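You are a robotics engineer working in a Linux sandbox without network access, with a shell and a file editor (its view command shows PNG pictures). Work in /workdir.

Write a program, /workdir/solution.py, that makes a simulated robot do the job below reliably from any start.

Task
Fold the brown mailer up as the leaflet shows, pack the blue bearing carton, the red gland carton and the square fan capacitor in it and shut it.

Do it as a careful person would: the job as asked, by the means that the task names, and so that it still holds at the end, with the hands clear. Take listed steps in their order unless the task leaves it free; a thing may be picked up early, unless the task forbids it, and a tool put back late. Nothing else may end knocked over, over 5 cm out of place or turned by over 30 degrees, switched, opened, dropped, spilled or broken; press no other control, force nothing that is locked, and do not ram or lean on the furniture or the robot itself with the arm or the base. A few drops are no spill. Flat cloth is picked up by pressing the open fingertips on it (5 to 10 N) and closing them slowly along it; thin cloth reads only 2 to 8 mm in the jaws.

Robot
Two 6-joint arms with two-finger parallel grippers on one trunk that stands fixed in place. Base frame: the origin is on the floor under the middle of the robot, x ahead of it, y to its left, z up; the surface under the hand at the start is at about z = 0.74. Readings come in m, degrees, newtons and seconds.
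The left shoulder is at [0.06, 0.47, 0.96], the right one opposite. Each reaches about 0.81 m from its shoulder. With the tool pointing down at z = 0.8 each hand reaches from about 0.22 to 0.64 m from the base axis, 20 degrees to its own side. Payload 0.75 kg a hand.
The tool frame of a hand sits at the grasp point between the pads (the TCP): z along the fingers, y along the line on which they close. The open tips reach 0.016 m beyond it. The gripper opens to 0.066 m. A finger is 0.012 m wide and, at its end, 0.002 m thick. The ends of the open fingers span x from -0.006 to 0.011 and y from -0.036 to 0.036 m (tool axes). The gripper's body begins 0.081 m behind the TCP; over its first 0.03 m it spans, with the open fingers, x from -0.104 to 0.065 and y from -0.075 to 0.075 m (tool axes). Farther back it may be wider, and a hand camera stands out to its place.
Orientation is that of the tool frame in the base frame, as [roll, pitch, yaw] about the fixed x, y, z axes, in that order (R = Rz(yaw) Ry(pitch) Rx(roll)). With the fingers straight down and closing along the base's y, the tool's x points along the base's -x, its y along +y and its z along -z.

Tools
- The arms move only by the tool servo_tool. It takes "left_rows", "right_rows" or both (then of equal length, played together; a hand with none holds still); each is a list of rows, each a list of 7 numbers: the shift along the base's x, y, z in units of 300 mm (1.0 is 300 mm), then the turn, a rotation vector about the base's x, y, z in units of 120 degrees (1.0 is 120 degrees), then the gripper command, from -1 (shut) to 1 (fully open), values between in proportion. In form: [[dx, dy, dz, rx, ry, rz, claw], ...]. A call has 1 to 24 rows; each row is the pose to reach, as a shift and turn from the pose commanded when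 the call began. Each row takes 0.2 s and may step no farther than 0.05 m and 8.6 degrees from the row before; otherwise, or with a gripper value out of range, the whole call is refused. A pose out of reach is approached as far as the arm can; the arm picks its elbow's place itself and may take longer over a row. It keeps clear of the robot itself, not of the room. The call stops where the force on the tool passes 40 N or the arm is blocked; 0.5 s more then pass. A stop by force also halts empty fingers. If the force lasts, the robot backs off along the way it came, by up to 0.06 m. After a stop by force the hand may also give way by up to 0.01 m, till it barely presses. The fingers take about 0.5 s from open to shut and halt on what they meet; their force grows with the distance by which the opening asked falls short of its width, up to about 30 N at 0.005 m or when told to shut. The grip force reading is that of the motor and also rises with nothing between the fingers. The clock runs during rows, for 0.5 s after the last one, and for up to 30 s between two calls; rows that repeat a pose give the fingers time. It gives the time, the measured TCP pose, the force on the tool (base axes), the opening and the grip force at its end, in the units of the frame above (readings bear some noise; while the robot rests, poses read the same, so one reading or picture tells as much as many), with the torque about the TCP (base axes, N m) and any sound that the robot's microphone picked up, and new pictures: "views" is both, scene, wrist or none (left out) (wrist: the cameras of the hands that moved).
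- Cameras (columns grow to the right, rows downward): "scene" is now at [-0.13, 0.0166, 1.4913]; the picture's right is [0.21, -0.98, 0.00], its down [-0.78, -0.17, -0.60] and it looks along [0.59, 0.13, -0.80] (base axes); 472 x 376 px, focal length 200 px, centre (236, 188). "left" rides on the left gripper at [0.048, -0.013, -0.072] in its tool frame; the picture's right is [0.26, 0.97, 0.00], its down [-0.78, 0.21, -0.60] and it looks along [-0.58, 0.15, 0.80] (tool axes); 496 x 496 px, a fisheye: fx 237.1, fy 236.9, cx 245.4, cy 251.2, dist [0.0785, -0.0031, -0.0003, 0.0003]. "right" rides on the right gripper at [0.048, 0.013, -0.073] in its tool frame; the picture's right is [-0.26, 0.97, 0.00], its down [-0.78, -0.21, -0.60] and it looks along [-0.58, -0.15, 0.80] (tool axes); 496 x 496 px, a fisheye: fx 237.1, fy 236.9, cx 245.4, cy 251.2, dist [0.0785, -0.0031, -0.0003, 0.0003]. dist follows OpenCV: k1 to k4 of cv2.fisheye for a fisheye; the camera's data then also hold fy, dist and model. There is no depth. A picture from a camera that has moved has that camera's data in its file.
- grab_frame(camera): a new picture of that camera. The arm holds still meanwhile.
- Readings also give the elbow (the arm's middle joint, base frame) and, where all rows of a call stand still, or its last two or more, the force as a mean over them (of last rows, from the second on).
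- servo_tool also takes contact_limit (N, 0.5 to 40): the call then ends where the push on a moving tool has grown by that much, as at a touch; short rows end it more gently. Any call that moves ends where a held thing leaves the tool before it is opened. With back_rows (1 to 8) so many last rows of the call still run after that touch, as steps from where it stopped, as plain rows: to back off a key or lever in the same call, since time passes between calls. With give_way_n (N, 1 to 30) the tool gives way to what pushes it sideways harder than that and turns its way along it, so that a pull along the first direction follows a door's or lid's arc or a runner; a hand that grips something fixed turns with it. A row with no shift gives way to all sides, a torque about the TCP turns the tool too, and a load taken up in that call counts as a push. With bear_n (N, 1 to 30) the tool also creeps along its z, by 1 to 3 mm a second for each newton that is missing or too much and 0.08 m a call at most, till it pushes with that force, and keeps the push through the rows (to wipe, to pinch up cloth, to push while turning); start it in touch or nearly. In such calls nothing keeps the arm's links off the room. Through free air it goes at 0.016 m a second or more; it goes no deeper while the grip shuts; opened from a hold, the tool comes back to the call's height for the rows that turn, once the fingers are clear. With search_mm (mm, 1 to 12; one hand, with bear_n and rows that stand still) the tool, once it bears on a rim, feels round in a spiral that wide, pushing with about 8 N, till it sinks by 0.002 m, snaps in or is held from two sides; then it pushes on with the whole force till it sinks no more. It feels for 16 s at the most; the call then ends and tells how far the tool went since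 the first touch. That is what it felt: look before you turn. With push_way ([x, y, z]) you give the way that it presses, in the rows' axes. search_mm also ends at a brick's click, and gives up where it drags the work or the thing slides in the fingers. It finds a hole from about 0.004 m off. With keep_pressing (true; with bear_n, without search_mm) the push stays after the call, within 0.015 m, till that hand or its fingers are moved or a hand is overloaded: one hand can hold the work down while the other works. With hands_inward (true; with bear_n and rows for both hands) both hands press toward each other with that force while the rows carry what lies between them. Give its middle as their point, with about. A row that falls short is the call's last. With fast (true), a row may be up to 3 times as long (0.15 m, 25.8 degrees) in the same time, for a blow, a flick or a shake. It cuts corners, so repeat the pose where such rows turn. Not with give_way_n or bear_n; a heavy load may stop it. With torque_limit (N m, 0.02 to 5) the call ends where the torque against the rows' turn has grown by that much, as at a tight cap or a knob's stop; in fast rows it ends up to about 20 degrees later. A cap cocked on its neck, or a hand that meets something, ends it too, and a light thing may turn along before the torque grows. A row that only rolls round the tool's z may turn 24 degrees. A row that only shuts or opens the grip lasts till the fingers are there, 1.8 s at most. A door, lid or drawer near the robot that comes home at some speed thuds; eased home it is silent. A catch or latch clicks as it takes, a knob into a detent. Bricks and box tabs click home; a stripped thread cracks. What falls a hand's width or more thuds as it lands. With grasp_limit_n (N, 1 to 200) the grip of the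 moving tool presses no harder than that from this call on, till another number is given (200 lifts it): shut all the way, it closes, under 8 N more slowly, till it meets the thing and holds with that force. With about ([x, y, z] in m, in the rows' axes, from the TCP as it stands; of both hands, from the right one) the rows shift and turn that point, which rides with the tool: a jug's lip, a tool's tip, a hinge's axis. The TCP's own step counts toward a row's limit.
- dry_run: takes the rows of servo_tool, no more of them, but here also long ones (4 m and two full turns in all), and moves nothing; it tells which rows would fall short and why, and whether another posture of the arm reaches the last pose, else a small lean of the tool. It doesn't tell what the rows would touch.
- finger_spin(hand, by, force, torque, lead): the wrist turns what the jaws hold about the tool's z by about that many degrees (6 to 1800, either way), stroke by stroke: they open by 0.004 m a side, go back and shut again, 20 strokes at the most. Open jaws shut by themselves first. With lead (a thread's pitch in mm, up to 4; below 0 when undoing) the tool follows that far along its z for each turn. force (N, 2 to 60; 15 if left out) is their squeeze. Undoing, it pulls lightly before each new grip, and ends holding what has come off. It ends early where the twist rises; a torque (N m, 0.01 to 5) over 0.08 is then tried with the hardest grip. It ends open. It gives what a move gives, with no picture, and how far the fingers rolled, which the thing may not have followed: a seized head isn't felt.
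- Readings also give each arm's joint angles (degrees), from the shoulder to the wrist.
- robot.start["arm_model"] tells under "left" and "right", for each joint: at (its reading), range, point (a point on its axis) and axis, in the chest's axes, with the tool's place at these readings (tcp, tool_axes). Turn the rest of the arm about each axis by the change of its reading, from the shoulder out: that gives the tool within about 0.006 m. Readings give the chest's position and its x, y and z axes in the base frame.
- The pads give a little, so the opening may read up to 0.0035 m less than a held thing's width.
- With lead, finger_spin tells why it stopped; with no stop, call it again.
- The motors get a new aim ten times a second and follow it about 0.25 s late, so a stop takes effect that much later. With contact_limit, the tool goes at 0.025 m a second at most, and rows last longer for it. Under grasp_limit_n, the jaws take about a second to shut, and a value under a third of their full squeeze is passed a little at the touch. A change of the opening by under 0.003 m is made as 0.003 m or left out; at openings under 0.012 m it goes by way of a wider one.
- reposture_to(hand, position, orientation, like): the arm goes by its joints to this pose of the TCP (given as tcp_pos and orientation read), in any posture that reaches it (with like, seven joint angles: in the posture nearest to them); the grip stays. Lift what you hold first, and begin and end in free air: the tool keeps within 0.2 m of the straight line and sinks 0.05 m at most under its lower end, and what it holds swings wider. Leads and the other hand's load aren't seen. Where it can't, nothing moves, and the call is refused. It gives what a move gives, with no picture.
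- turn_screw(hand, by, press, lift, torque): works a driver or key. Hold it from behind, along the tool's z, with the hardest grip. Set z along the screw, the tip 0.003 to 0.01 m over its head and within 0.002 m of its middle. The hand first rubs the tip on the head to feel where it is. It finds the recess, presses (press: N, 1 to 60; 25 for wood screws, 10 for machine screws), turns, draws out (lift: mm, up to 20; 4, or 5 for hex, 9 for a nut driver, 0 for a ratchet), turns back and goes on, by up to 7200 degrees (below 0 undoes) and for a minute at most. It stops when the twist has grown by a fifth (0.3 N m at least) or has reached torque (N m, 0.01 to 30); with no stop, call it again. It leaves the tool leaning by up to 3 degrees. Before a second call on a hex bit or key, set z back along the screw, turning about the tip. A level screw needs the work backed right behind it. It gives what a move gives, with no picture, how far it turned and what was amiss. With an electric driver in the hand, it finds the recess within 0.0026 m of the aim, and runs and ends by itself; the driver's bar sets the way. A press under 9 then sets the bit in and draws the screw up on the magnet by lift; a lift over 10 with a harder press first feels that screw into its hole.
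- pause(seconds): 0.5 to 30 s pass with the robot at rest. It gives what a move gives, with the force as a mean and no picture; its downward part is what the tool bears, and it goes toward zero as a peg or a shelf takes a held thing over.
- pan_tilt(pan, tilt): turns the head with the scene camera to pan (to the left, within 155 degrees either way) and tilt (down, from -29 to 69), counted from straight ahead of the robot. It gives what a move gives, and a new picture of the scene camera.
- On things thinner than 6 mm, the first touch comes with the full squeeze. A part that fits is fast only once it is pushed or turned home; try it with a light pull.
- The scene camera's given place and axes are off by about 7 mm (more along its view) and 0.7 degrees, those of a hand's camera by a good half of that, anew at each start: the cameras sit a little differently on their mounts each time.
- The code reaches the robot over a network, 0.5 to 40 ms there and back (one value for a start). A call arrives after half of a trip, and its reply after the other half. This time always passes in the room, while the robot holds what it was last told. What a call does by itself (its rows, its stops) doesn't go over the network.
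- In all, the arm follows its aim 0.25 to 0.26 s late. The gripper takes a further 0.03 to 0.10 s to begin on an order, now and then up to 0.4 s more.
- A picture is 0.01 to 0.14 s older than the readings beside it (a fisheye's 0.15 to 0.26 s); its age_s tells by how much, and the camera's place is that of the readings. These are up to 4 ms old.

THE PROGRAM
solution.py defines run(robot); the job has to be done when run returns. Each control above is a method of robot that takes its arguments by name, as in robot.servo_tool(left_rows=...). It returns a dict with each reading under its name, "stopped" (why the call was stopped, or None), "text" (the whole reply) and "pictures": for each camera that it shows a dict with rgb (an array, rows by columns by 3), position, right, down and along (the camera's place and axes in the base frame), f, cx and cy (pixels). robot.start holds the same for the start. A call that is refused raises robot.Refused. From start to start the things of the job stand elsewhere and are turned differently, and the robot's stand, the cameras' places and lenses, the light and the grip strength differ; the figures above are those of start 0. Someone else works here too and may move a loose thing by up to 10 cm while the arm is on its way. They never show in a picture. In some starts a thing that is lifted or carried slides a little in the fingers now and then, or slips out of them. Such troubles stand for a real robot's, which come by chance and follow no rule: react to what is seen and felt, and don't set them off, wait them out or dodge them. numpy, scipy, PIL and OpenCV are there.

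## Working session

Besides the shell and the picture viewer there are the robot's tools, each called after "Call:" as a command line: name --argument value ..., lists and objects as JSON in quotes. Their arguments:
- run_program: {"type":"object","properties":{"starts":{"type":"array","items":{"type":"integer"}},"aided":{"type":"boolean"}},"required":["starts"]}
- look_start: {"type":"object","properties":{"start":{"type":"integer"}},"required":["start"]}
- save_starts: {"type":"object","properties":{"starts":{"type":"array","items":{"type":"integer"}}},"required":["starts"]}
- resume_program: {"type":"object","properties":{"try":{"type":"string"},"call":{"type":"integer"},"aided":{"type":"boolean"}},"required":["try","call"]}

Start 0 reads:
t: 0.0
left_tcp_pos: [0.3867, 0.3585, 0.9788]
left_orientation: [179.7, -0.5, 179.9]
left_contact_force: [-0.4, 0.5, -0.1]
left_moment: [-0.01, 0.0, 0.02]
left_width: 0.0661
left_grip_force: 0.1
left_joint angles: [18.9, -0.2, 0.0, 106.0, -0.1, 74.8, 18.8]
left_elbow: [0.1161, 0.451, 1.2601]
right_tcp_pos: [0.2893, -0.0234, 1.0607]
right_orientation: [-179.3, -0.3, -180.0]
right_contact_force: [-0.3, -1.1, -0.3]
right_moment: [0.04, -0.02, 0.01]
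right_width: 0.0661
right_grip_force: 0.0
right_joint angles: [62.8, 34.0, 0.0, 39.5, 0.0, 107.2, 62.7]
right_elbow: [0.1588, -0.2768, 1.1758]
chest position: [0.0, 0.0, 0.9601]
chest axes: [[1.0, -0.0002, 0.0], [0.0002, 1.0, 0.0], [0.0, 0.0, 1.0]]
head pan, tilt: [12.2, 53.2]
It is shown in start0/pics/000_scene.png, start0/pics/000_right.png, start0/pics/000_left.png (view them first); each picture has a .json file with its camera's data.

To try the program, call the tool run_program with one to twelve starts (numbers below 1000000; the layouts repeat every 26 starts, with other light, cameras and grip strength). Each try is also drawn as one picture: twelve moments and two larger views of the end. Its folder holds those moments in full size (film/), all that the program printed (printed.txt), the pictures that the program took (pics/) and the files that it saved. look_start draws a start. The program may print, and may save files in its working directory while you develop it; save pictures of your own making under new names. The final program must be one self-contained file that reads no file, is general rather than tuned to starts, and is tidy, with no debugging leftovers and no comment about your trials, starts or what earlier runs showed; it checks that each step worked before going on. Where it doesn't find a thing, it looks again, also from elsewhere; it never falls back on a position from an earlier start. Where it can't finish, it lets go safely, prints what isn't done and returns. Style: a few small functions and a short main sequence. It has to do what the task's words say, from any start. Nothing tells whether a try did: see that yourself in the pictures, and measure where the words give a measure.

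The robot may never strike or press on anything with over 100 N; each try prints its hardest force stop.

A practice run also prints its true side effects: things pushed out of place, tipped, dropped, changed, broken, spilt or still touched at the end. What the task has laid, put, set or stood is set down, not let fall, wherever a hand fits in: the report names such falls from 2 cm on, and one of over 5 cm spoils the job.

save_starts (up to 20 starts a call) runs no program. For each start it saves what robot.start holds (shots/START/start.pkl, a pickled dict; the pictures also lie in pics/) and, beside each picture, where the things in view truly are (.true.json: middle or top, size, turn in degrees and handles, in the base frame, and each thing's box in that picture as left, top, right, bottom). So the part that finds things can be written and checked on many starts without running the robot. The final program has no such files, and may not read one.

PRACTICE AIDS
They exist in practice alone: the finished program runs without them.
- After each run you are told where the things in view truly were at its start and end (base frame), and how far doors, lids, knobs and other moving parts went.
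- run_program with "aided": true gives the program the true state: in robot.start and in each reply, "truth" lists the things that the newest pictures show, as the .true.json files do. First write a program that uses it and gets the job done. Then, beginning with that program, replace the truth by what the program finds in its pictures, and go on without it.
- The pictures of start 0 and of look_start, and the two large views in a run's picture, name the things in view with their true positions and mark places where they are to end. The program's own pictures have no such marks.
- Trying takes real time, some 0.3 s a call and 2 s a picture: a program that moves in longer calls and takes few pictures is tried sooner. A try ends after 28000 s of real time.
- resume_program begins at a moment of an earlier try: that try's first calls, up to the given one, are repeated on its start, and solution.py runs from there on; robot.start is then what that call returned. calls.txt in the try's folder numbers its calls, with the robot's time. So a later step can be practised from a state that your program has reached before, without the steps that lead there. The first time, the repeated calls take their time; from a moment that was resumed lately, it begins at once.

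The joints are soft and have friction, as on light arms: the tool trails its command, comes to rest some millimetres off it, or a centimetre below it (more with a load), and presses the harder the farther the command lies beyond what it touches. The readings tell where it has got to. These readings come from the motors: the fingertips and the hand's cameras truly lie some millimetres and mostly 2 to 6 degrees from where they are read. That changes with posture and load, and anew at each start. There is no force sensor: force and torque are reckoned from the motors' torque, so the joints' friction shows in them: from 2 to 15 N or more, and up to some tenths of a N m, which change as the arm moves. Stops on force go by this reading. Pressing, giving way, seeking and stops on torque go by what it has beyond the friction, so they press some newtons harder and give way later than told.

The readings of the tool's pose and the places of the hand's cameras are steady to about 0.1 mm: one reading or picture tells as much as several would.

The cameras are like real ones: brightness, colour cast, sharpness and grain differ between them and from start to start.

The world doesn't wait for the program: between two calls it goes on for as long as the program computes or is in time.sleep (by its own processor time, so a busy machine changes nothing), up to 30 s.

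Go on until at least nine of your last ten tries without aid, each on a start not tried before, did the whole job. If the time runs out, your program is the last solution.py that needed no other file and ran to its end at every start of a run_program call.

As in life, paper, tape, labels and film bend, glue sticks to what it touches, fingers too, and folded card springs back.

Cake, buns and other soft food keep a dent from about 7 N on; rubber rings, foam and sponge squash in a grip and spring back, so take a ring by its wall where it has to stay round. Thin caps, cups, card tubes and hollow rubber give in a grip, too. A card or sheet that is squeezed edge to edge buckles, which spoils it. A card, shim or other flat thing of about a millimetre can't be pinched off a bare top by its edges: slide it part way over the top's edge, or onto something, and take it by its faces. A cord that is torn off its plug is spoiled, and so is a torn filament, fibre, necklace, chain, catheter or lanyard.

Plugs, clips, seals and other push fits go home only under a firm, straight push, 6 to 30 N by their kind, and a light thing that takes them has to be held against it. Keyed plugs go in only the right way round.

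```bash
cd /workdir; ls -laR . | head -100; nproc; free -g; python3 --version
```

```text
.:
total 16
drwxr-xr-x  4 agent agent 4096 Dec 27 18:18 .
drwxr-xr-x 22 root  root  4096 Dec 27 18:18 ..
drwxr-xr-x  2 agent agent 4096 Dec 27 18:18 pics
drwxr-xr-x  3 agent agent 4096 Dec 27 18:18 start0

./pics:
total 8
drwxr-xr-x 2 agent agent 4096 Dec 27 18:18 .
drwxr-xr-x 4 agent agent 4096 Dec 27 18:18 ..

./start0:
total 12
drwxr-xr-x 3 agent agent 4096 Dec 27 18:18 .
drwxr-xr-x 4 agent agent 4096 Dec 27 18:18 ..
drwxr-xr-x 2 agent agent 4096 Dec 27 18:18 pics

./start0/pics:
total 940
drwxr-xr-x 2 agent agent   4096 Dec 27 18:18 .
drwxr-xr-x 3 agent agent   4096 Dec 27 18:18 ..
-rw-r--r-- 1 agent agent    273 Jan  1  1970 000_left.json
-rw-r--r-- 1 agent agent 379465 Jan  1  1970 000_left.png
-rw-r--r-- 1 agent agent    277 Jan  1  1970 000_right.json
-rw-r--r-- 1 agent agent 298622 Jan  1  1970 000_right.png
-rw-r--r-- 1 agent agent    196 Jan  1  1970 000_scene.json
-rw-r--r-- 1 agent agent 259035 Jan  1  1970 000_scene.png
2
               total        used        free      shared  buff/cache   available
Mem:               3           0           3           0           0           3
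Swap:              0           0           0
Python 3.13.15
```

View /workdir/start0/pics/000_scene.png

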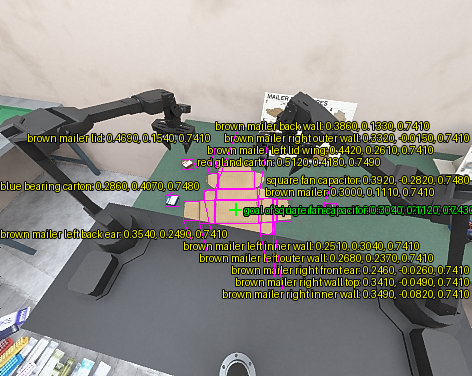

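View /workdir/start0/pics/000_right.png

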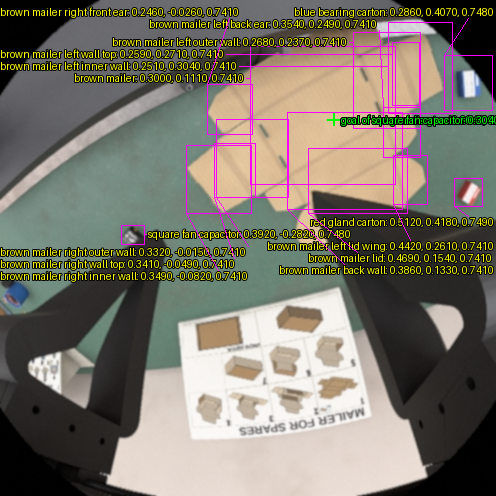

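View /workdir/start0/pics/000_left.png

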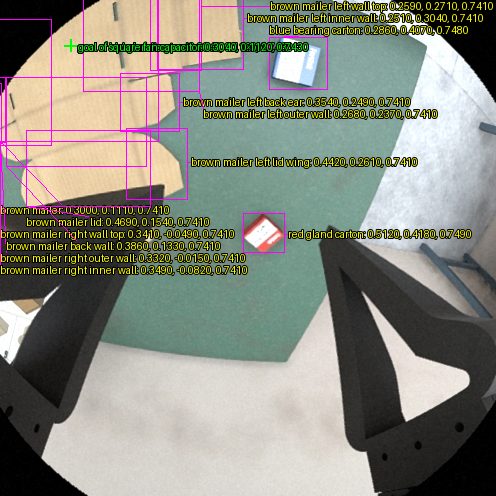

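Call:
save_starts --starts '[0,1,2,3,4,5,6,7,8,9,10,11,12,13,14,15,16,17,18,19]'

```text
shots/0: start.pkl, pics/000_scene.true.json, pics/000_right.true.json, pics/000_left.true.json
shots/1: start.pkl, pics/000_scene.true.json, pics/000_right.true.json, pics/000_left.true.json
shots/2: start.pkl, pics/000_scene.true.json, pics/000_right.true.json, pics/000_left.true.json
shots/3: start.pkl, pics/000_scene.true.json, pics/000_right.true.json, pics/000_left.true.json
shots/4: start.pkl, pics/000_scene.true.json, pics/000_right.true.json, pics/000_left.true.json
shots/5: start.pkl, pics/000_scene.true.json, pics/000_right.true.json, pics/000_left.true.json
shots/6: start.pkl, pics/000_scene.true.json, pics/000_right.true.json, pics/000_left.true.json
shots/7: start.pkl, pics/000_scene.true.json, pics/000_right.true.json, pics/000_left.true.json
shots/8: start.pkl, pics/000_scene.true.json, pics/000_right.true.json, pics/000_left.true.json
shots/9: start.pkl, pics/000_scene.true.json, pics/000_right.true.json, pics/000_left.true.json
shots/10: start.pkl, pics/000_scene.true.json, pics/000_right.true.json, pics/000_left.true.json
shots/11: start.pkl, pics/000_scene.true.json, pics/000_right.true.json, pics/000_left.true.json
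shots/12: start.pkl, pics/000_scene.true.json, pics/000_right.true.json, pics/000_left.true.json
shots/13: start.pkl, pics/000_scene.true.json, pics/000_right.true.json, pics/000_left.true.json
shots/14: start.pkl, pics/000_scene.true.json, pics/000_right.true.json, pics/000_left.true.json
shots/15: start.pkl, pics/000_scene.true.json, pics/000_right.true.json, pics/000_left.true.json
shots/16: start.pkl, pics/000_scene.true.json, pics/000_right.true.json, pics/000_left.true.json
shots/17: start.pkl, pics/000_scene.true.json, pics/000_right.true.json, pics/000_left.true.json
shots/18: start.pkl, pics/000_scene.true.json, pics/000_right.true.json, pics/000_left.true.json
shots/19: start.pkl, pics/000_scene.true.json, pics/000_right.true.json, pics/000_left.true.json
```

```bash
cd /workdir; cat start0/pics/*.json; ls -R shots | head -40; pip list 2>/dev/null
```

```text
{"position": [0.3384, 0.3454, 1.0523], "right": [-0.2569, 0.9665, 0.0057], "down": [0.7805, 0.204, 0.591], "along": [0.5699, 0.1562, -0.8066], "f": 237.1, "cx": 245.4, "cy": 251.2, "fy": 236.9, "dist": [0.0785, -0.0031, -0.0003, 0.0003], "model": "fisheye", "age_s": 0.229}{"position": [0.2398, -0.0099, 1.1338], "right": [0.2536, 0.9673, -0.0131], "down": [0.779, -0.1962, 0.5955], "along": [0.5735, -0.1611, -0.8032], "f": 237.1, "cx": 245.4, "cy": 251.2, "fy": 236.9, "dist": [0.0785, -0.0031, -0.0003, 0.0003], "model": "fisheye", "age_s": 0.186}{"position": [-0.13, 0.0166, 1.4913], "right": [0.2111, -0.9775, 0.0], "down": [-0.783, -0.1691, -0.5986], "along": [0.5851, 0.1264, -0.8011], "f": 199.5, "cx": 236.0, "cy": 188.0, "age_s": 0.039}shots:
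0
1
10
11
12
13
14
15
16
17
18
19
2
3
4
5
6
7
8
9

shots/0:
pics
start.pkl

shots/0/pics:
000_left.json
000_left.png
000_left.true.json
000_right.json
000_right.png
000_right.true.json
000_scene.json
000_scene.png
000_scene.true.json

shots/1:
pics
start.pkl
```

Call:
save_starts --starts '[20,21,22,23,24,25]'

```text
shots/20: start.pkl, pics/000_scene.true.json, pics/000_right.true.json, pics/000_left.true.json
shots/21: start.pkl, pics/000_scene.true.json, pics/000_right.true.json, pics/000_left.true.json
shots/22: start.pkl, pics/000_scene.true.json, pics/000_right.true.json, pics/000_left.true.json
shots/23: start.pkl, pics/000_scene.true.json, pics/000_right.true.json, pics/000_left.true.json
shots/24: start.pkl, pics/000_scene.true.json, pics/000_right.true.json, pics/000_left.true.json
shots/25: start.pkl, pics/000_scene.true.json, pics/000_right.true.json, pics/000_left.true.json
```

```bash
cd /workdir; cat shots/0/pics/000_scene.true.json; echo; python3 -c "
import pickle
d=pickle.load(open('shots/0/start.pkl','rb'))
for k,v in d.items():
    if k=='pictures':
        for c,p in v.items(): print(c,{a:(b.shape if hasattr(b,'shape') else b) for a,b in p.items()})
    else: print(k,':',v)
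"; python3 -c "
import numpy, scipy, cv2, PIL; print(numpy.__version__, scipy.__version__, cv2.__version__, PIL.__version__)
import importlib.metadata as m
print([d.name for d in m.distributions()])"
```

```text
{"time_s": 0.0, "things": [{"name": "brown mailer", "centre": [0.3, 0.111, 0.741], "size": [0.196, 0.113, 0.003], "yaw": -76.0, "tilt": 0, "foot_top_z": [0.74, 0.743], "box": [214, 199, 261, 223]}, {"name": "blue bearing carton", "centre": [0.286, 0.407, 0.748], "size": [0.046, 0.046, 0.016], "yaw": 1.0, "tilt": 0, "foot_top_z": [0.74, 0.756], "box": [165, 195, 179, 206]}, {"name": "brown mailer inside", "top": [0.304, 0.112, 0.743], "size": [0.152, 0.086], "yaw": -76.0}, {"name": "red gland carton", "centre": [0.512, 0.418, 0.749], "size": [0.042, 0.042, 0.018], "yaw": -34.0, "tilt": 0, "foot_top_z": [0.74, 0.758], "box": [181, 159, 193, 169]}, {"name": "square fan capacitor", "centre": [0.392, -0.282, 0.748], "size": [0.047, 0.037, 0.017], "yaw": 19.0, "tilt": 0, "foot_top_z": [0.74, 0.757], "box": [324, 203, 336, 214]}, {"name": "brown mailer left lid wing", "centre": [0.442, 0.261, 0.741], "handles": [[0.448, 0.286, 0.741]], "moves": "turns", "axis": [0.97, 0.25, 0.0], "pivot": [0.446, 0.238, 0.741], "now": 0.0, "shut_open": [90.0, 0.0], "box": [207, 173, 218, 189]}, {"name": "brown mailer left back ear", "centre": [0.354, 0.249, 0.741], "handles": [[0.346, 0.267, 0.741]], "moves": "turns", "axis": [0.97, 0.25, 0.0], "pivot": [0.363, 0.225, 0.741], "now": 0.0, "shut_open": [90.0, 0.0], "box": [204, 190, 216, 200]}, {"name": "brown mailer left inner wall", "centre": [0.251, 0.304, 0.741], "handles": [[0.245, 0.327, 0.741]], "moves": "turns", "axis": [0.97, 0.25, 0.0], "pivot": [0.259, 0.274, 0.741], "now": 0.0, "shut_open": [90.0, 0.0], "box": [183, 201, 199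, 220]}, {"name": "brown mailer left wall top", "centre": [0.259, 0.271, 0.741], "moves": "turns", "axis": [0.97, 0.25, 0.0], "pivot": [0.26, 0.267, 0.741], "now": 0.0, "shut_open": [90.0, 0.0]}, {"name": "brown mailer left outer wall", "centre": [0.268, 0.237, 0.741], "moves": "turns", "axis": [0.97, 0.25, 0.0], "pivot": [0.276, 0.206, 0.741], "now": -0.0, "shut_open": [90.0, 0.0], "box": [199, 200, 215, 223]}, {"name": "brown mailer right front ear", "centre": [0.246, -0.026, 0.741], "handles": [[0.254, -0.044, 0.741]], "moves": "turns", "axis": [-0.97, -0.25, 0.0], "pivot": [0.237, -0.003, 0.741], "now": -0.0, "shut_open": [90.0, 0.0], "box": [260, 222, 274, 234]}, {"name": "brown mailer right outer wall", "centre": [0.332, -0.015, 0.741], "moves": "turns", "axis": [-0.97, -0.25, 0.0], "pivot": [0.324, 0.016, 0.741], "now": -0.0, "shut_open": [90.0, 0.0], "box": [258, 198, 276, 222]}, {"name": "brown mailer lid", "centre": [0.469, 0.154, 0.741], "moves": "turns", "axis": [0.25, -0.97, 0.0], "pivot": [0.416, 0.141, 0.741], "now": -0.0, "shut_open": [90.0, 0.0], "box": [217, 171, 254, 189]}, {"name": "brown mailer right wall top", "centre": [0.341, -0.049, 0.741], "moves": "turns", "axis": [-0.97, -0.25, 0.0], "pivot": [0.34, -0.045, 0.741], "now": 0.0, "shut_open": [90.0, 0.0], "box": [272, 199, 277, 221]}, {"name": "brown mailer back wall", "centre": [0.386, 0.133, 0.741], "moves": "turns", "axis": [0.25, -0.97, 0.0], "pivot": [0.355, 0.125, 0.741], "now": -0.0, "shut_open": [90.0, 0.0], "box": [215, 188, 257, 200]}, {"name": "brown mailer right inner wall", "centre": [0.349, -0.082, 0.741], "handles": [[0.355, -0.104, 0.741]], "moves": "turns", "axis": [-0.97, -0.25, 0.0], "pivot": [0.342, -0.052, 0.741], "now": 0.0, "shut_open": [90.0, 0.0], "box": [273, 199, 291, 221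]}]}
stopped : None
text : t: 0.0
left_tcp_pos: [0.3867, 0.3585, 0.9788]
left_orientation: [179.7, -0.5, 179.9]
left_contact_force: [-0.4, 0.5, -0.1]
left_moment: [-0.01, 0.0, 0.02]
left_width: 0.0661
left_grip_force: 0.1
left_joint angles: [18.9, -0.2, 0.0, 106.0, -0.1, 74.8, 18.8]
left_elbow: [0.1161, 0.451, 1.2601]
right_tcp_pos: [0.2893, -0.0234, 1.0607]
right_orientation: [-179.3, -0.3, -180.0]
right_contact_force: [-0.3, -1.1, -0.3]
right_moment: [0.04, -0.02, 0.01]
right_width: 0.0661
right_grip_force: 0.0
right_joint angles: [62.8, 34.0, 0.0, 39.5, 0.0, 107.2, 62.7]
right_elbow: [0.1588, -0.2768, 1.1758]
chest position: [0.0, 0.0, 0.9601]
chest axes: [[1.0, -0.0002, 0.0], [0.0002, 1.0, 0.0], [0.0, 0.0, 1.0]]
head pan, tilt: [12.2, 53.2]
t : 0.0
left_tcp_pos : [0.3867, 0.3585, 0.9788]
left_orientation : [179.7, -0.5, 179.9]
left_contact_force : [-0.4, 0.5, -0.1]
left_moment : [-0.01, 0.0, 0.02]
left_width : 0.0661
left_grip_force : 0.1
left_joint angles : [18.9, -0.2, 0.0, 106.0, -0.1, 74.8, 18.8]
left_elbow : [0.1161, 0.451, 1.2601]
right_tcp_pos : [0.2893, -0.0234, 1.0607]
right_orientation : [-179.3, -0.3, -180.0]
right_contact_force : [-0.3, -1.1, -0.3]
right_moment : [0.04, -0.02, 0.01]
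right_width : 0.0661
right_grip_force : 0.0
right_joint angles : [62.8, 34.0, 0.0, 39.5, 0.0, 107.2, 62.7]
right_elbow : [0.1588, -0.2768, 1.1758]
chest position : [0.0, 0.0, 0.9601]
chest axes : [[1.0, -0.0002, 0.0], [0.0002, 1.0, 0.0], [0.0, 0.0, 1.0]]
head pan, tilt : [12.2, 53.2]
scene {'position': (3,), 'right': (3,), 'down': (3,), 'along': (3,), 'f': 199.5, 'cx': 236.0, 'cy': 188.0, 'age_s': 0.039, 'rgb': (376, 472, 3)}
right {'position': (3,), 'right': (3,), 'down': (3,), 'along': (3,), 'f': 237.1, 'cx': 245.4, 'cy': 251.2, 'fy': 236.9, 'dist': (4,), 'model': 'fisheye', 'age_s': 0.186, 'rgb': (496, 496, 3)}
left {'position': (3,), 'right': (3,), 'down': (3,), 'along': (3,), 'f': 237.1, 'cx': 245.4, 'cy': 251.2, 'fy': 236.9, 'dist': (4,), 'model': 'fisheye', 'age_s': 0.229, 'rgb': (496, 496, 3)}
arm_model : {'left': {'at': [18.88, -0.18, 0.0, 105.99, -0.07, 74.79, 18.79], 'range': [[-175.0, 175.0], [-104.0, 70.0], [0.0, 0.0], [2.0, 178.0], [-175.0, 175.0], [-105.0, 126.0], [-175.0, 175.0]], 'point': [[0.06, 0.47, -0.048], [0.06, 0.47, 0.0], [0.06, 0.47, 0.0], [0.1154, 0.451, 0.3002], [0.2975, 0.3888, 0.2457], [0.3886, 0.3577, 0.2185], [0.3876, 0.3581, 0.1137]], 'axis': [[0.0, 0.0, -1.0], [0.3235, 0.9462, 0.0], [0.0, 0.0, 0.0], [0.3235, 0.9462, 0.0], [-0.9104, 0.3113, 0.2724], [0.3239, 0.9461, 0.0012], [0.0095, -0.0045, 0.9999]], 'slides': [False, False, False, False, False, False, False], 'tcp': [0.3868, 0.3586, 0.0187], 'tool_axes': [[-1.0, 0.001, 0.0087], [0.001, 1.0, 0.0045], [-0.0087, 0.0045, -1.0]]}, 'right': {'at': [62.83, 33.98, 0.0, 39.54, 0.0, 107.23, 62.74], 'range': [[-175.0, 175.0], [-104.0, 70.0], [0.0, 0.0], [2.0, 178.0], [-175.0, 175.0], [-105.0, 126.0], [-175.0, 175.0]], 'point': [[0.06, -0.47, -0.0481], [0.06, -0.47, 0.0], [0.06, -0.47, 0.0], [0.1591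, -0.2769, 0.2155], [0.2466, -0.1063, 0.2723], [0.2904, -0.021, 0.3007], [0.2898, -0.0222, 0.1959]], 'axis': [[0.0, 0.0, 1.0], [-0.8897, 0.4566, 0.0], [0.0, 0.0, 0.0], [-0.8897, 0.4566, 0.0], [0.4378, 0.8531, 0.2838], [-0.8897, 0.4566, 0.0001], [-0.006, -0.0115, -0.9999]], 'slides': [False, False, False, False, False, False, False], 'tcp': [0.2893, -0.0233, 0.1009], 'tool_axes': [[-1.0, -0.0008, 0.0052], [-0.0009, 0.9999, -0.0115], [-0.0052, -0.0115, -0.9999]]}}
2.3.5 1.16.1 4.12.0 12.3.0
['opencv-python-headless', 'PyOpenGL', 'scipy', 'pillow', 'fsspec', 'numpy', 'absl-py', 'glfw', 'mujoco', 'etils', 'typing_extensions', 'importlib_resources', 'zipp']
```

```bash
cd /workdir; mkdir -p v; python3 -c "
from PIL import Image
import numpy as np
ims=[Image.open(f'shots/{i}/pics/000_scene.png').convert('RGB') for i in range(26)]
for k in range(0,26,9):
    W=Image.new('RGB',(472*3,376*3))
    for j,im in enumerate(ims[k:k+9]): W.paste(im,((j%3)*472,(j//3)*376))
    W.save(f'v/scenes{k}.png')
im=Image.open('shots/0/pics/000_right.png').rotate(180).resize((1488,1488),Image.BICUBIC); im.save('v/r0.png')
"
python3 - <<'E'
import json
for i in range(26):
    T={}
    for c in ['scene','left','right']:
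        for t in json.load(open(f'/workdir/shots/{i}/pics/000_{c}.true.json'))['things']: T[t['name']]=t
    print(i,[ (n.split()[-2][:4],T[n]['centre'],T[n]['size'],T[n]['yaw']) for n in T if 'size' in T[n] and 'centre' in T[n]])
E
```

```text
0 [('brow', [0.3, 0.111, 0.741], [0.196, 0.113, 0.003], -76.0), ('bear', [0.286, 0.407, 0.748], [0.046, 0.046, 0.016], 1.0), ('glan', [0.512, 0.418, 0.749], [0.042, 0.042, 0.018], -34.0), ('fan', [0.392, -0.282, 0.748], [0.047, 0.037, 0.017], 19.0)]
1 [('brow', [0.354, -0.069, 0.741], [0.196, 0.113, 0.003], -81.0), ('bear', [0.52, 0.152, 0.748], [0.046, 0.046, 0.016], 26.0), ('glan', [0.573, 0.282, 0.749], [0.042, 0.042, 0.018], 67.0), ('fan', [0.471, -0.39, 0.748], [0.047, 0.037, 0.017], 141.0)]
2 [('brow', [0.265, 0.025, 0.741], [0.196, 0.113, 0.003], -108.0), ('bear', [0.446, 0.383, 0.748], [0.046, 0.046, 0.016], -71.0), ('glan', [0.489, 0.257, 0.749], [0.042, 0.042, 0.018], -172.0), ('fan', [0.387, -0.239, 0.748], [0.047, 0.037, 0.017], -104.0)]
3 [('brow', [0.31, 0.064, 0.741], [0.196, 0.113, 0.003], -115.0), ('bear', [0.408, 0.561, 0.748], [0.046, 0.046, 0.016], 2.0), ('glan', [0.365, 0.384, 0.749], [0.042, 0.042, 0.018], -91.0), ('fan', [0.384, -0.225, 0.748], [0.047, 0.037, 0.017], 117.0)]
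4 [('brow', [0.329, -0.042, 0.741], [0.196, 0.113, 0.003], -128.0), ('bear', [0.478, 0.204, 0.748], [0.046, 0.046, 0.016], -144.0), ('glan', [0.473, 0.348, 0.749], [0.042, 0.042, 0.018], -106.0), ('fan', [0.329, -0.332, 0.748], [0.047, 0.037, 0.017], -66.0)]
5 [('brow', [0.273, 0.075, 0.741], [0.196, 0.113, 0.003], -61.0), ('bear', [0.296, 0.473, 0.748], [0.046, 0.046, 0.016], -33.0), ('glan', [0.332, 0.367, 0.749], [0.042, 0.042, 0.018], -158.0), ('fan', [0.226, -0.236, 0.748], [0.047, 0.037, 0.017], -53.0)]
6 [('brow', [0.357, -0.038, 0.741], [0.196, 0.113, 0.003], -84.0), ('bear', [0.251, 0.204, 0.748], [0.046, 0.046, 0.016], 79.0), ('glan', [0.317, 0.258, 0.749], [0.042, 0.042, 0.018], 177.0), ('fan', [0.269, -0.291, 0.748], [0.047, 0.037, 0.017], 173.0)]
7 [('brow', [0.309, 0.089, 0.741], [0.196, 0.113, 0.003], -80.0), ('bear', [0.272, 0.487, 0.748], [0.046, 0.046, 0.016], 62.0), ('glan', [0.478, 0.32, 0.749], [0.042, 0.042, 0.018], -165.0), ('fan', [0.406, -0.389, 0.748], [0.047, 0.037, 0.017], 164.0)]
8 [('brow', [0.255, -0.003, 0.741], [0.196, 0.113, 0.003], -81.0), ('bear', [0.395, 0.201, 0.748], [0.046, 0.046, 0.016], 101.0), ('glan', [0.298, 0.27, 0.749], [0.042, 0.042, 0.018], -120.0), ('fan', [0.271, -0.356, 0.748], [0.047, 0.037, 0.017], 176.0)]
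9 [('brow', [0.342, -0.013, 0.741], [0.196, 0.113, 0.003], -79.0), ('bear', [0.468, 0.253, 0.748], [0.046, 0.046, 0.016], -180.0), ('glan', [0.367, 0.285, 0.749], [0.042, 0.042, 0.018], 71.0), ('fan', [0.555, -0.319, 0.748], [0.047, 0.037, 0.017], 101.0)]
10 [('brow', [0.316, -0.047, 0.741], [0.196, 0.113, 0.003], -68.0), ('bear', [0.38, 0.312, 0.748], [0.046, 0.046, 0.016], 56.0), ('glan', [0.301, 0.25, 0.749], [0.042, 0.042, 0.018], -106.0), ('fan', [0.38, -0.338, 0.748], [0.047, 0.037, 0.017], 157.0)]
11 [('brow', [0.318, 0.008, 0.741], [0.196, 0.113, 0.003], -100.0), ('bear', [0.398, 0.419, 0.748], [0.046, 0.046, 0.016], 154.0), ('glan', [0.505, 0.319, 0.749], [0.042, 0.042, 0.018], 122.0), ('fan', [0.366, -0.311, 0.748], [0.047, 0.037, 0.017], -84.0)]
12 [('brow', [0.346, -0.017, 0.741], [0.196, 0.113, 0.003], -84.0), ('bear', [0.673, 0.179, 0.748], [0.046, 0.046, 0.016], -92.0), ('glan', [0.477, 0.211, 0.749], [0.042, 0.042, 0.018], 100.0), ('fan', [0.595, -0.32, 0.748], [0.047, 0.037, 0.017], 16.0)]
13 [('brow', [0.351, 0.086, 0.741], [0.196, 0.113, 0.003], -119.0), ('bear', [0.578, 0.335, 0.748], [0.046, 0.046, 0.016], -102.0), ('glan', [0.438, 0.346, 0.749], [0.042, 0.042, 0.018], -101.0), ('fan', [0.246, -0.379, 0.748], [0.047, 0.037, 0.017], -128.0)]
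14 [('brow', [0.316, 0.123, 0.741], [0.196, 0.113, 0.003], -115.0), ('bear', [0.289, 0.406, 0.748], [0.046, 0.046, 0.016], 64.0), ('glan', [0.359, 0.531, 0.749], [0.042, 0.042, 0.018], -171.0), ('fan', [0.286, -0.218, 0.748], [0.047, 0.037, 0.017], 174.0)]
15 [('brow', [0.322, -0.084, 0.741], [0.196, 0.113, 0.003], -66.0), ('bear', [0.489, 0.344, 0.748], [0.046, 0.046, 0.016], -96.0), ('glan', [0.588, 0.137, 0.749], [0.042, 0.042, 0.018], -178.0), ('fan', [0.432, -0.413, 0.748], [0.047, 0.037, 0.017], 53.0)]
16 [('brow', [0.353, 0.137, 0.741], [0.196, 0.113, 0.003], -78.0), ('bear', [0.309, 0.498, 0.748], [0.046, 0.046, 0.016], 19.0), ('glan', [0.266, 0.418, 0.749], [0.042, 0.042, 0.018], 56.0), ('fan', [0.434, -0.194, 0.748], [0.047, 0.037, 0.017], 174.0)]
17 [('brow', [0.381, 0.173, 0.741], [0.196, 0.113, 0.003], -77.0), ('bear', [0.329, 0.432, 0.748], [0.046, 0.046, 0.016], -94.0), ('glan', [0.428, 0.552, 0.749], [0.042, 0.042, 0.018], -177.0), ('fan', [0.345, -0.214, 0.748], [0.047, 0.037, 0.017], -128.0)]
18 [('brow', [0.27, 0.058, 0.741], [0.196, 0.113, 0.003], -94.0), ('bear', [0.41, 0.196, 0.748], [0.046, 0.046, 0.016], -153.0), ('glan', [0.315, 0.37, 0.749], [0.042, 0.042, 0.018], -61.0), ('fan', [0.234, -0.237, 0.748], [0.047, 0.037, 0.017], 85.0)]
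19 [('brow', [0.253, 0.094, 0.741], [0.196, 0.113, 0.003], -87.0), ('bear', [0.518, 0.298, 0.748], [0.046, 0.046, 0.016], 150.0), ('glan', [0.418, 0.394, 0.749], [0.042, 0.042, 0.018], -36.0), ('fan', [0.317, -0.367, 0.748], [0.047, 0.037, 0.017], -162.0)]
20 [('brow', [0.343, 0.167, 0.741], [0.196, 0.113, 0.003], -88.0), ('bear', [0.515, 0.432, 0.748], [0.046, 0.046, 0.016], 52.0), ('glan', [0.44, 0.436, 0.749], [0.042, 0.042, 0.018], 166.0), ('fan', [0.355, -0.321, 0.748], [0.047, 0.037, 0.017], 63.0)]
21 [('brow', [0.423, 0.192, 0.741], [0.196, 0.113, 0.003], -66.0), ('bear', [0.458, 0.404, 0.748], [0.046, 0.046, 0.016], -55.0), ('glan', [0.311, 0.487, 0.749], [0.042, 0.042, 0.018], 20.0), ('fan', [0.506, -0.108, 0.748], [0.047, 0.037, 0.017], 58.0)]
22 [('brow', [0.375, 0.1, 0.741], [0.196, 0.113, 0.003], -65.0), ('bear', [0.43, 0.307, 0.748], [0.046, 0.046, 0.016], 164.0), ('glan', [0.518, 0.362, 0.749], [0.042, 0.042, 0.018], -30.0), ('fan', [0.42, -0.347, 0.748], [0.047, 0.037, 0.017], -22.0)]
23 [('brow', [0.271, -0.032, 0.741], [0.196, 0.113, 0.003], -71.0), ('bear', [0.464, 0.179, 0.748], [0.046, 0.046, 0.016], 84.0), ('glan', [0.238, 0.244, 0.749], [0.042, 0.042, 0.018], -76.0), ('fan', [0.253, -0.364, 0.748], [0.047, 0.037, 0.017], -37.0)]
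24 [('brow', [0.313, -0.127, 0.741], [0.196, 0.113, 0.003], -118.0), ('bear', [0.569, 0.15, 0.748], [0.046, 0.046, 0.016], 62.0), ('glan', [0.495, 0.129, 0.749], [0.042, 0.042, 0.018], -82.0), ('fan', [0.354, -0.366, 0.748], [0.047, 0.037, 0.017], 117.0)]
25 [('brow', [0.243, 0.058, 0.741], [0.196, 0.113, 0.003], -94.0), ('bear', [0.4, 0.296, 0.748], [0.046, 0.046, 0.016], 110.0), ('glan', [0.571, 0.367, 0.749], [0.042, 0.042, 0.018], 108.0), ('fan', [0.488, -0.165, 0.748], [0.047, 0.037, 0.017], -101.0)]
```

View /workdir/v/r0.png

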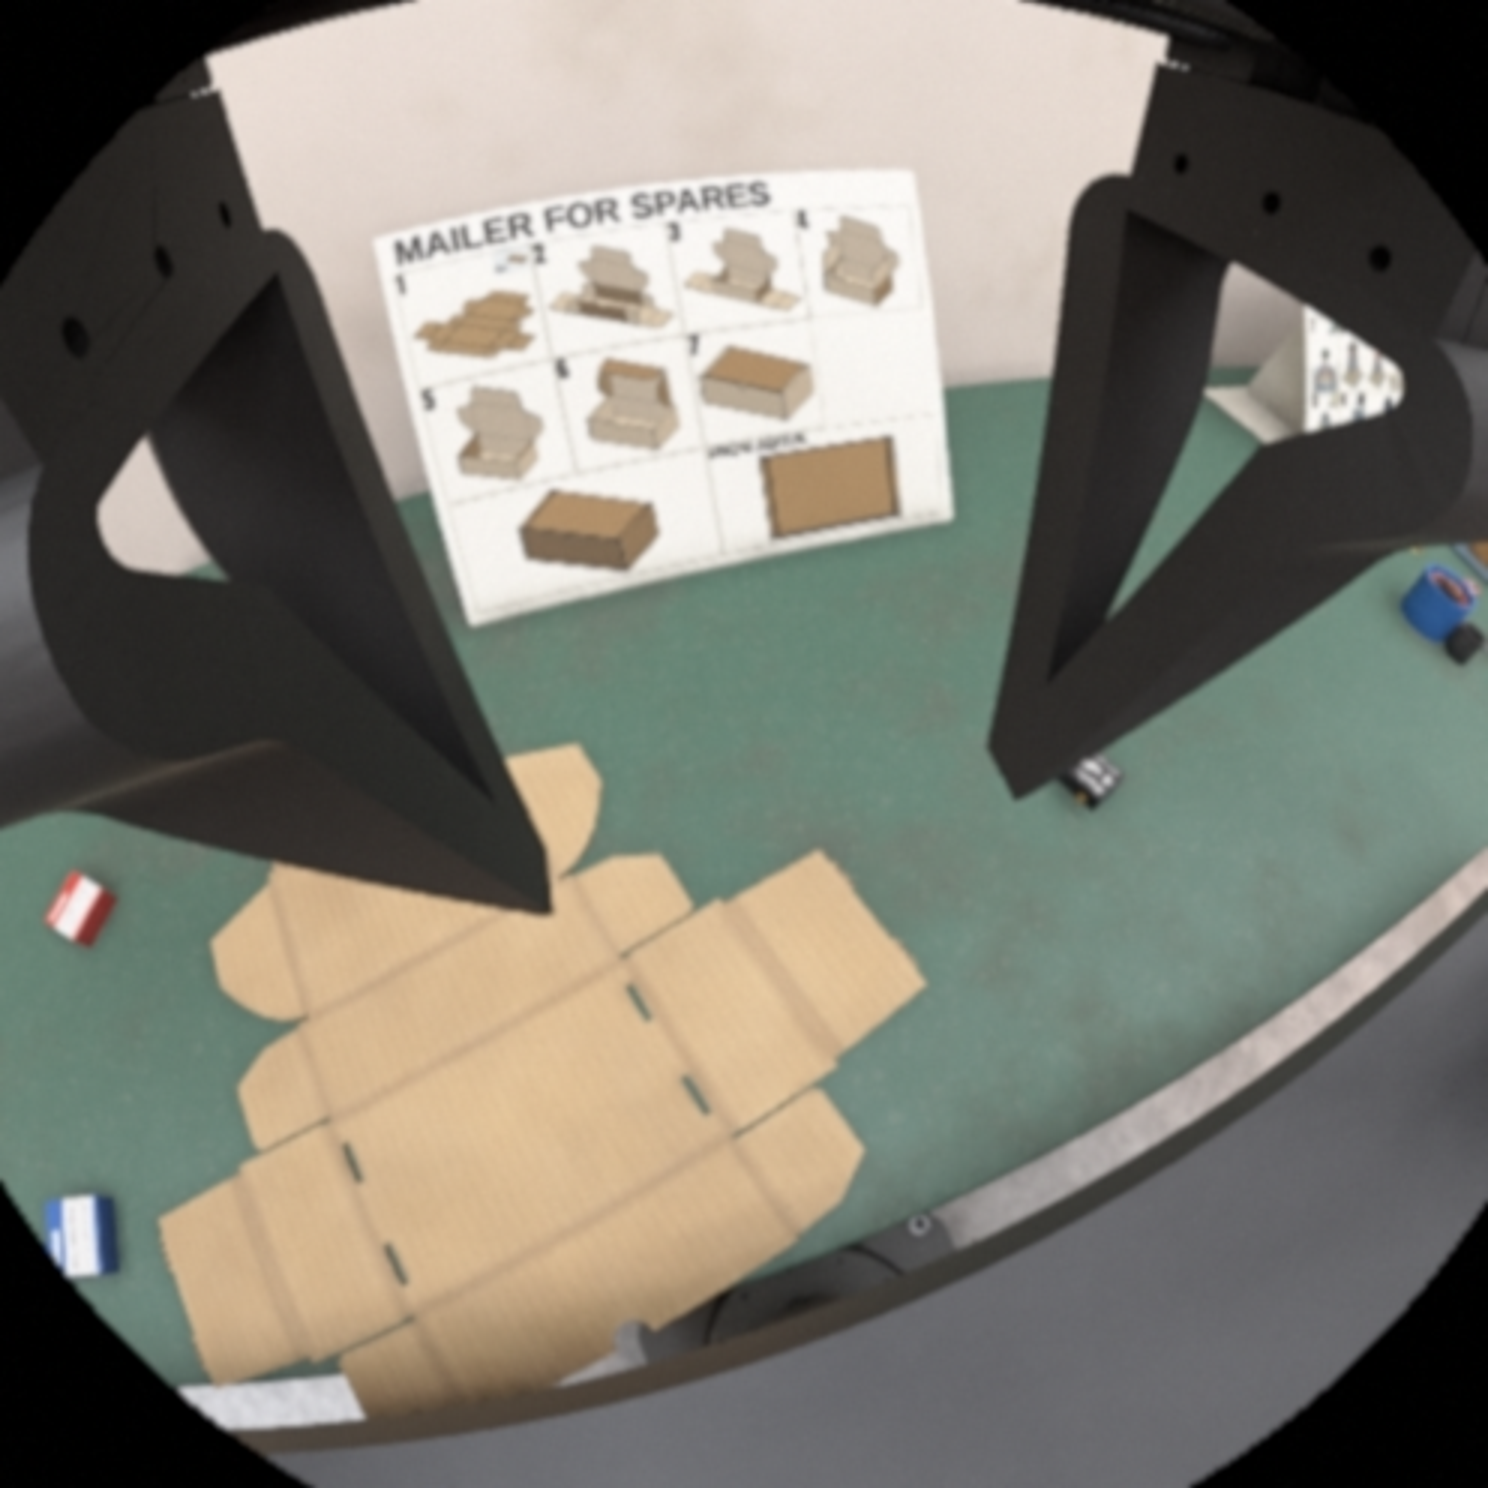

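View /workdir/v/scenes0.png

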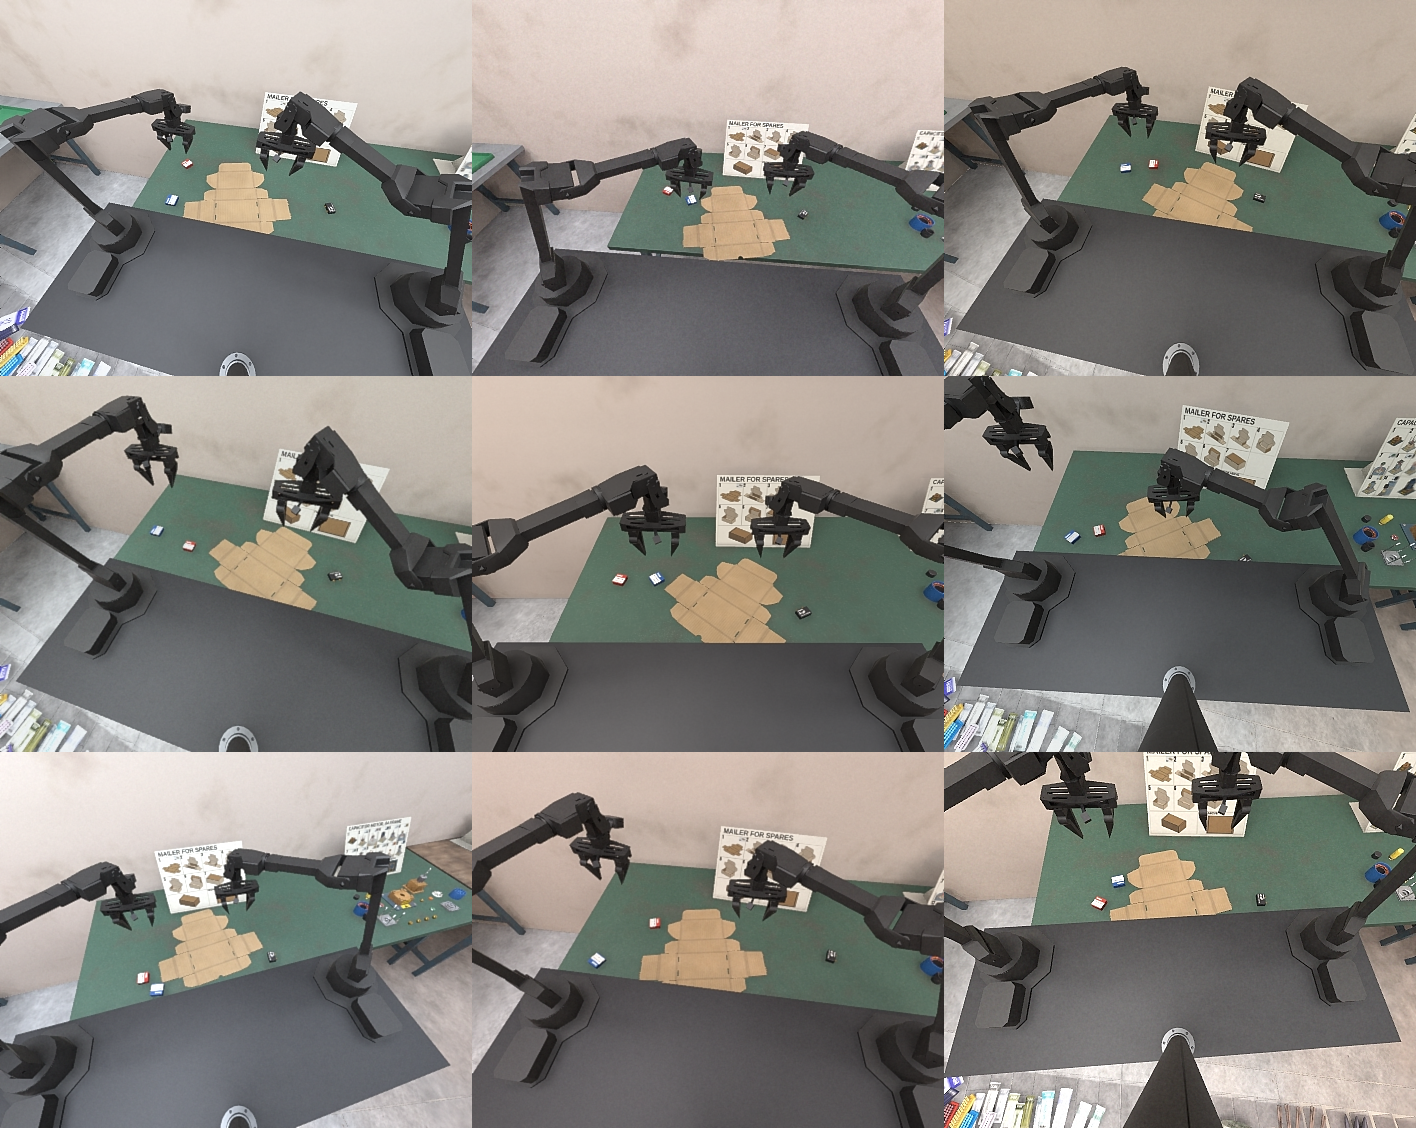

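```bash
cd /workdir; python3 - <<'E'
import json, numpy as np
from collections import defaultdict
D=defaultdict(list)
for i in range(26):
    T={}
    for c in ['scene','left','right']:
        for t in json.load(open(f'/workdir/shots/{i}/pics/000_{c}.true.json'))['things']: T[t['name']]=t
    m=T['brown mailer']
    # frame: u toward lid (back), v to left
    L=T.get('brown mailer left inner wall'); R=T.get('brown mailer right inner wall')
    if not (L and R): continue
    v=np.array(L['handles'][0])-np.array(R['handles'][0]); v/=np.linalg.norm(v)
    u=np.array([v[1],-v[0],0]); c=np.array(m['centre'])
    for n,t in T.items():
        if n.startswith('brown'):
            f=lambda p:[(np.array(p)-c)@u,(np.array(p)-c)@v,p[2]]
            row=[]
            for k in ['centre','top','pivot']:
                if k in t: row+=f(t[k])
            if 'handles' in t: row+=f(t['handles'][0])
            if 'axis' in t: row+=[np.array(t['axis'])@u/1000,np.array(t['axis'])@v/1000]
            D[n].append(row)
            if 'shut_open' in t: D[n+' so']=[np.array(t['shut_open'])/1000]
    print(i,[n for n in T if not n.startswith('brown')])
np.set_printoptions(suppress=True,precision=1,linewidth=200)
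for n in sorted(D): print(n,len(D[n]),np.mean(D[n],0)*1000)
E
python3 -c "
from PIL import Image
ims=[Image.open(f'shots/{i}/pics/000_scene.png').convert('RGB') for i in range(26)]
"
```

```text
0 ['blue bearing carton', 'red gland carton', 'square fan capacitor']
1 ['blue bearing carton', 'red gland carton', 'square fan capacitor']
2 ['blue bearing carton', 'red gland carton', 'square fan capacitor']
3 ['blue bearing carton', 'red gland carton', 'square fan capacitor']
6 ['blue bearing carton', 'red gland carton', 'square fan capacitor']
7 ['blue bearing carton', 'red gland carton', 'square fan capacitor']
8 ['blue bearing carton', 'red gland carton', 'square fan capacitor']
10 ['blue bearing carton', 'red gland carton', 'square fan capacitor']
11 ['blue bearing carton', 'red gland carton', 'square fan capacitor']
12 ['blue bearing carton', 'red gland carton', 'square fan capacitor']
13 ['blue bearing carton', 'red gland carton', 'square fan capacitor']
15 ['blue bearing carton', 'red gland carton', 'square fan capacitor']
16 ['blue bearing carton', 'red gland carton', 'square fan capacitor']
17 ['blue bearing carton', 'red gland carton', 'square fan capacitor']
18 ['blue bearing carton', 'red gland carton', 'square fan capacitor']
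19 ['blue bearing carton', 'red gland carton', 'square fan capacitor']
20 ['blue bearing carton', 'red gland carton', 'square fan capacitor']
21 ['blue bearing carton', 'red gland carton', 'square fan capacitor']
22 ['blue bearing carton', 'red gland carton', 'square fan capacitor']
23 ['blue bearing carton', 'red gland carton', 'square fan capacitor']
25 ['blue bearing carton', 'red gland carton', 'square fan capacitor']
brown mailer 21 [  0.   0. 741.]
brown mailer back wall 16 [ 88.1   0.1 741.   56.4   0.1 741.    0.   -1. ]
brown mailer back wall so 1 [90.  0.]
brown mailer front wall 10 [-87.9  -0.1 741.  -56.7   0.  741.    0.    1. ]
brown mailer front wall so 1 [90.  0.]
brown mailer inside 21 [  4.1   0.1 743. ]
brown mailer left back ear 16 [ 86.7 120.1 741.   88.8  95.  741.   82.8 139.5 741.    1.    0. ]
brown mailer left back ear so 1 [90.  0.]
brown mailer left front ear 8 [-86.7 120.1 741.  -88.7  94.8 741.  -82.6 139.4 741.    1.   -0. ]
brown mailer left front ear so 1 [90.  0.]
brown mailer left inner wall 21 [ -0.1 199.2 741.   -0.1 168.2 741.   -0.1 222.5 741.    1.    0. ]
brown mailer left inner wall so 1 [90.  0.]
brown mailer left lid wing 10 [175.  110.3 741.  172.9  86.8 741.  186.4 133.  741.    1.   -0. ]
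brown mailer left lid wing so 1 [90.  0.]
brown mailer left outer wall 16 [ -0.1 129.9 741.    0.   98.3 741.    1.   -0. ]
brown mailer left outer wall so 1 [90.  0.]
brown mailer left wall top 19 [ -0.1 164.8 741.   -0.2 161.4 741.    1.   -0. ]
brown mailer left wall top so 1 [90.  0.]
brown mailer lid 6 [174.4   0.3 741.  119.4   0.2 741.    0.   -1. ]
brown mailer lid so 1 [90.  0.]
brown mailer right back ear 18 [  86.6 -119.9  741.    88.7  -94.9  741.    82.7 -139.4  741.    -1.    -0. ]
brown mailer right back ear so 1 [90.  0.]
brown mailer right front ear 17 [ -86.6 -120.   741.   -89.   -94.9  741.   -82.9 -139.3  741.    -1.    -0. ]
brown mailer right front ear so 1 [90.  0.]
brown mailer right inner wall 21 [  -0.  -199.1  741.     0.  -168.1  741.    -0.1 -222.4  741.    -1.    -0. ]
brown mailer right inner wall so 1 [90.  0.]
brown mailer right lid wing 10 [ 174.7 -110.2  741.   172.7  -86.9  741.   186.  -132.9  741.    -1.    -0. ]
brown mailer right lid wing so 1 [90.  0.]
brown mailer right outer wall 21 [  -0.  -130.   741.    -0.2  -98.2  741.    -1.    -0. ]
brown mailer right outer wall so 1 [90.  0.]
brown mailer right wall top 21 [  -0.  -165.   741.    -0.1 -161.2  741.    -1.    -0. ]
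brown mailer right wall top so 1 [90.  0.]
brown mailer tuck flap 1 [256.8   1.  741.  229.3   0.8 741.  276.7   0.6 741.   -0.   -1. ]
brown mailer tuck flap so 1 [90.  0.]
```

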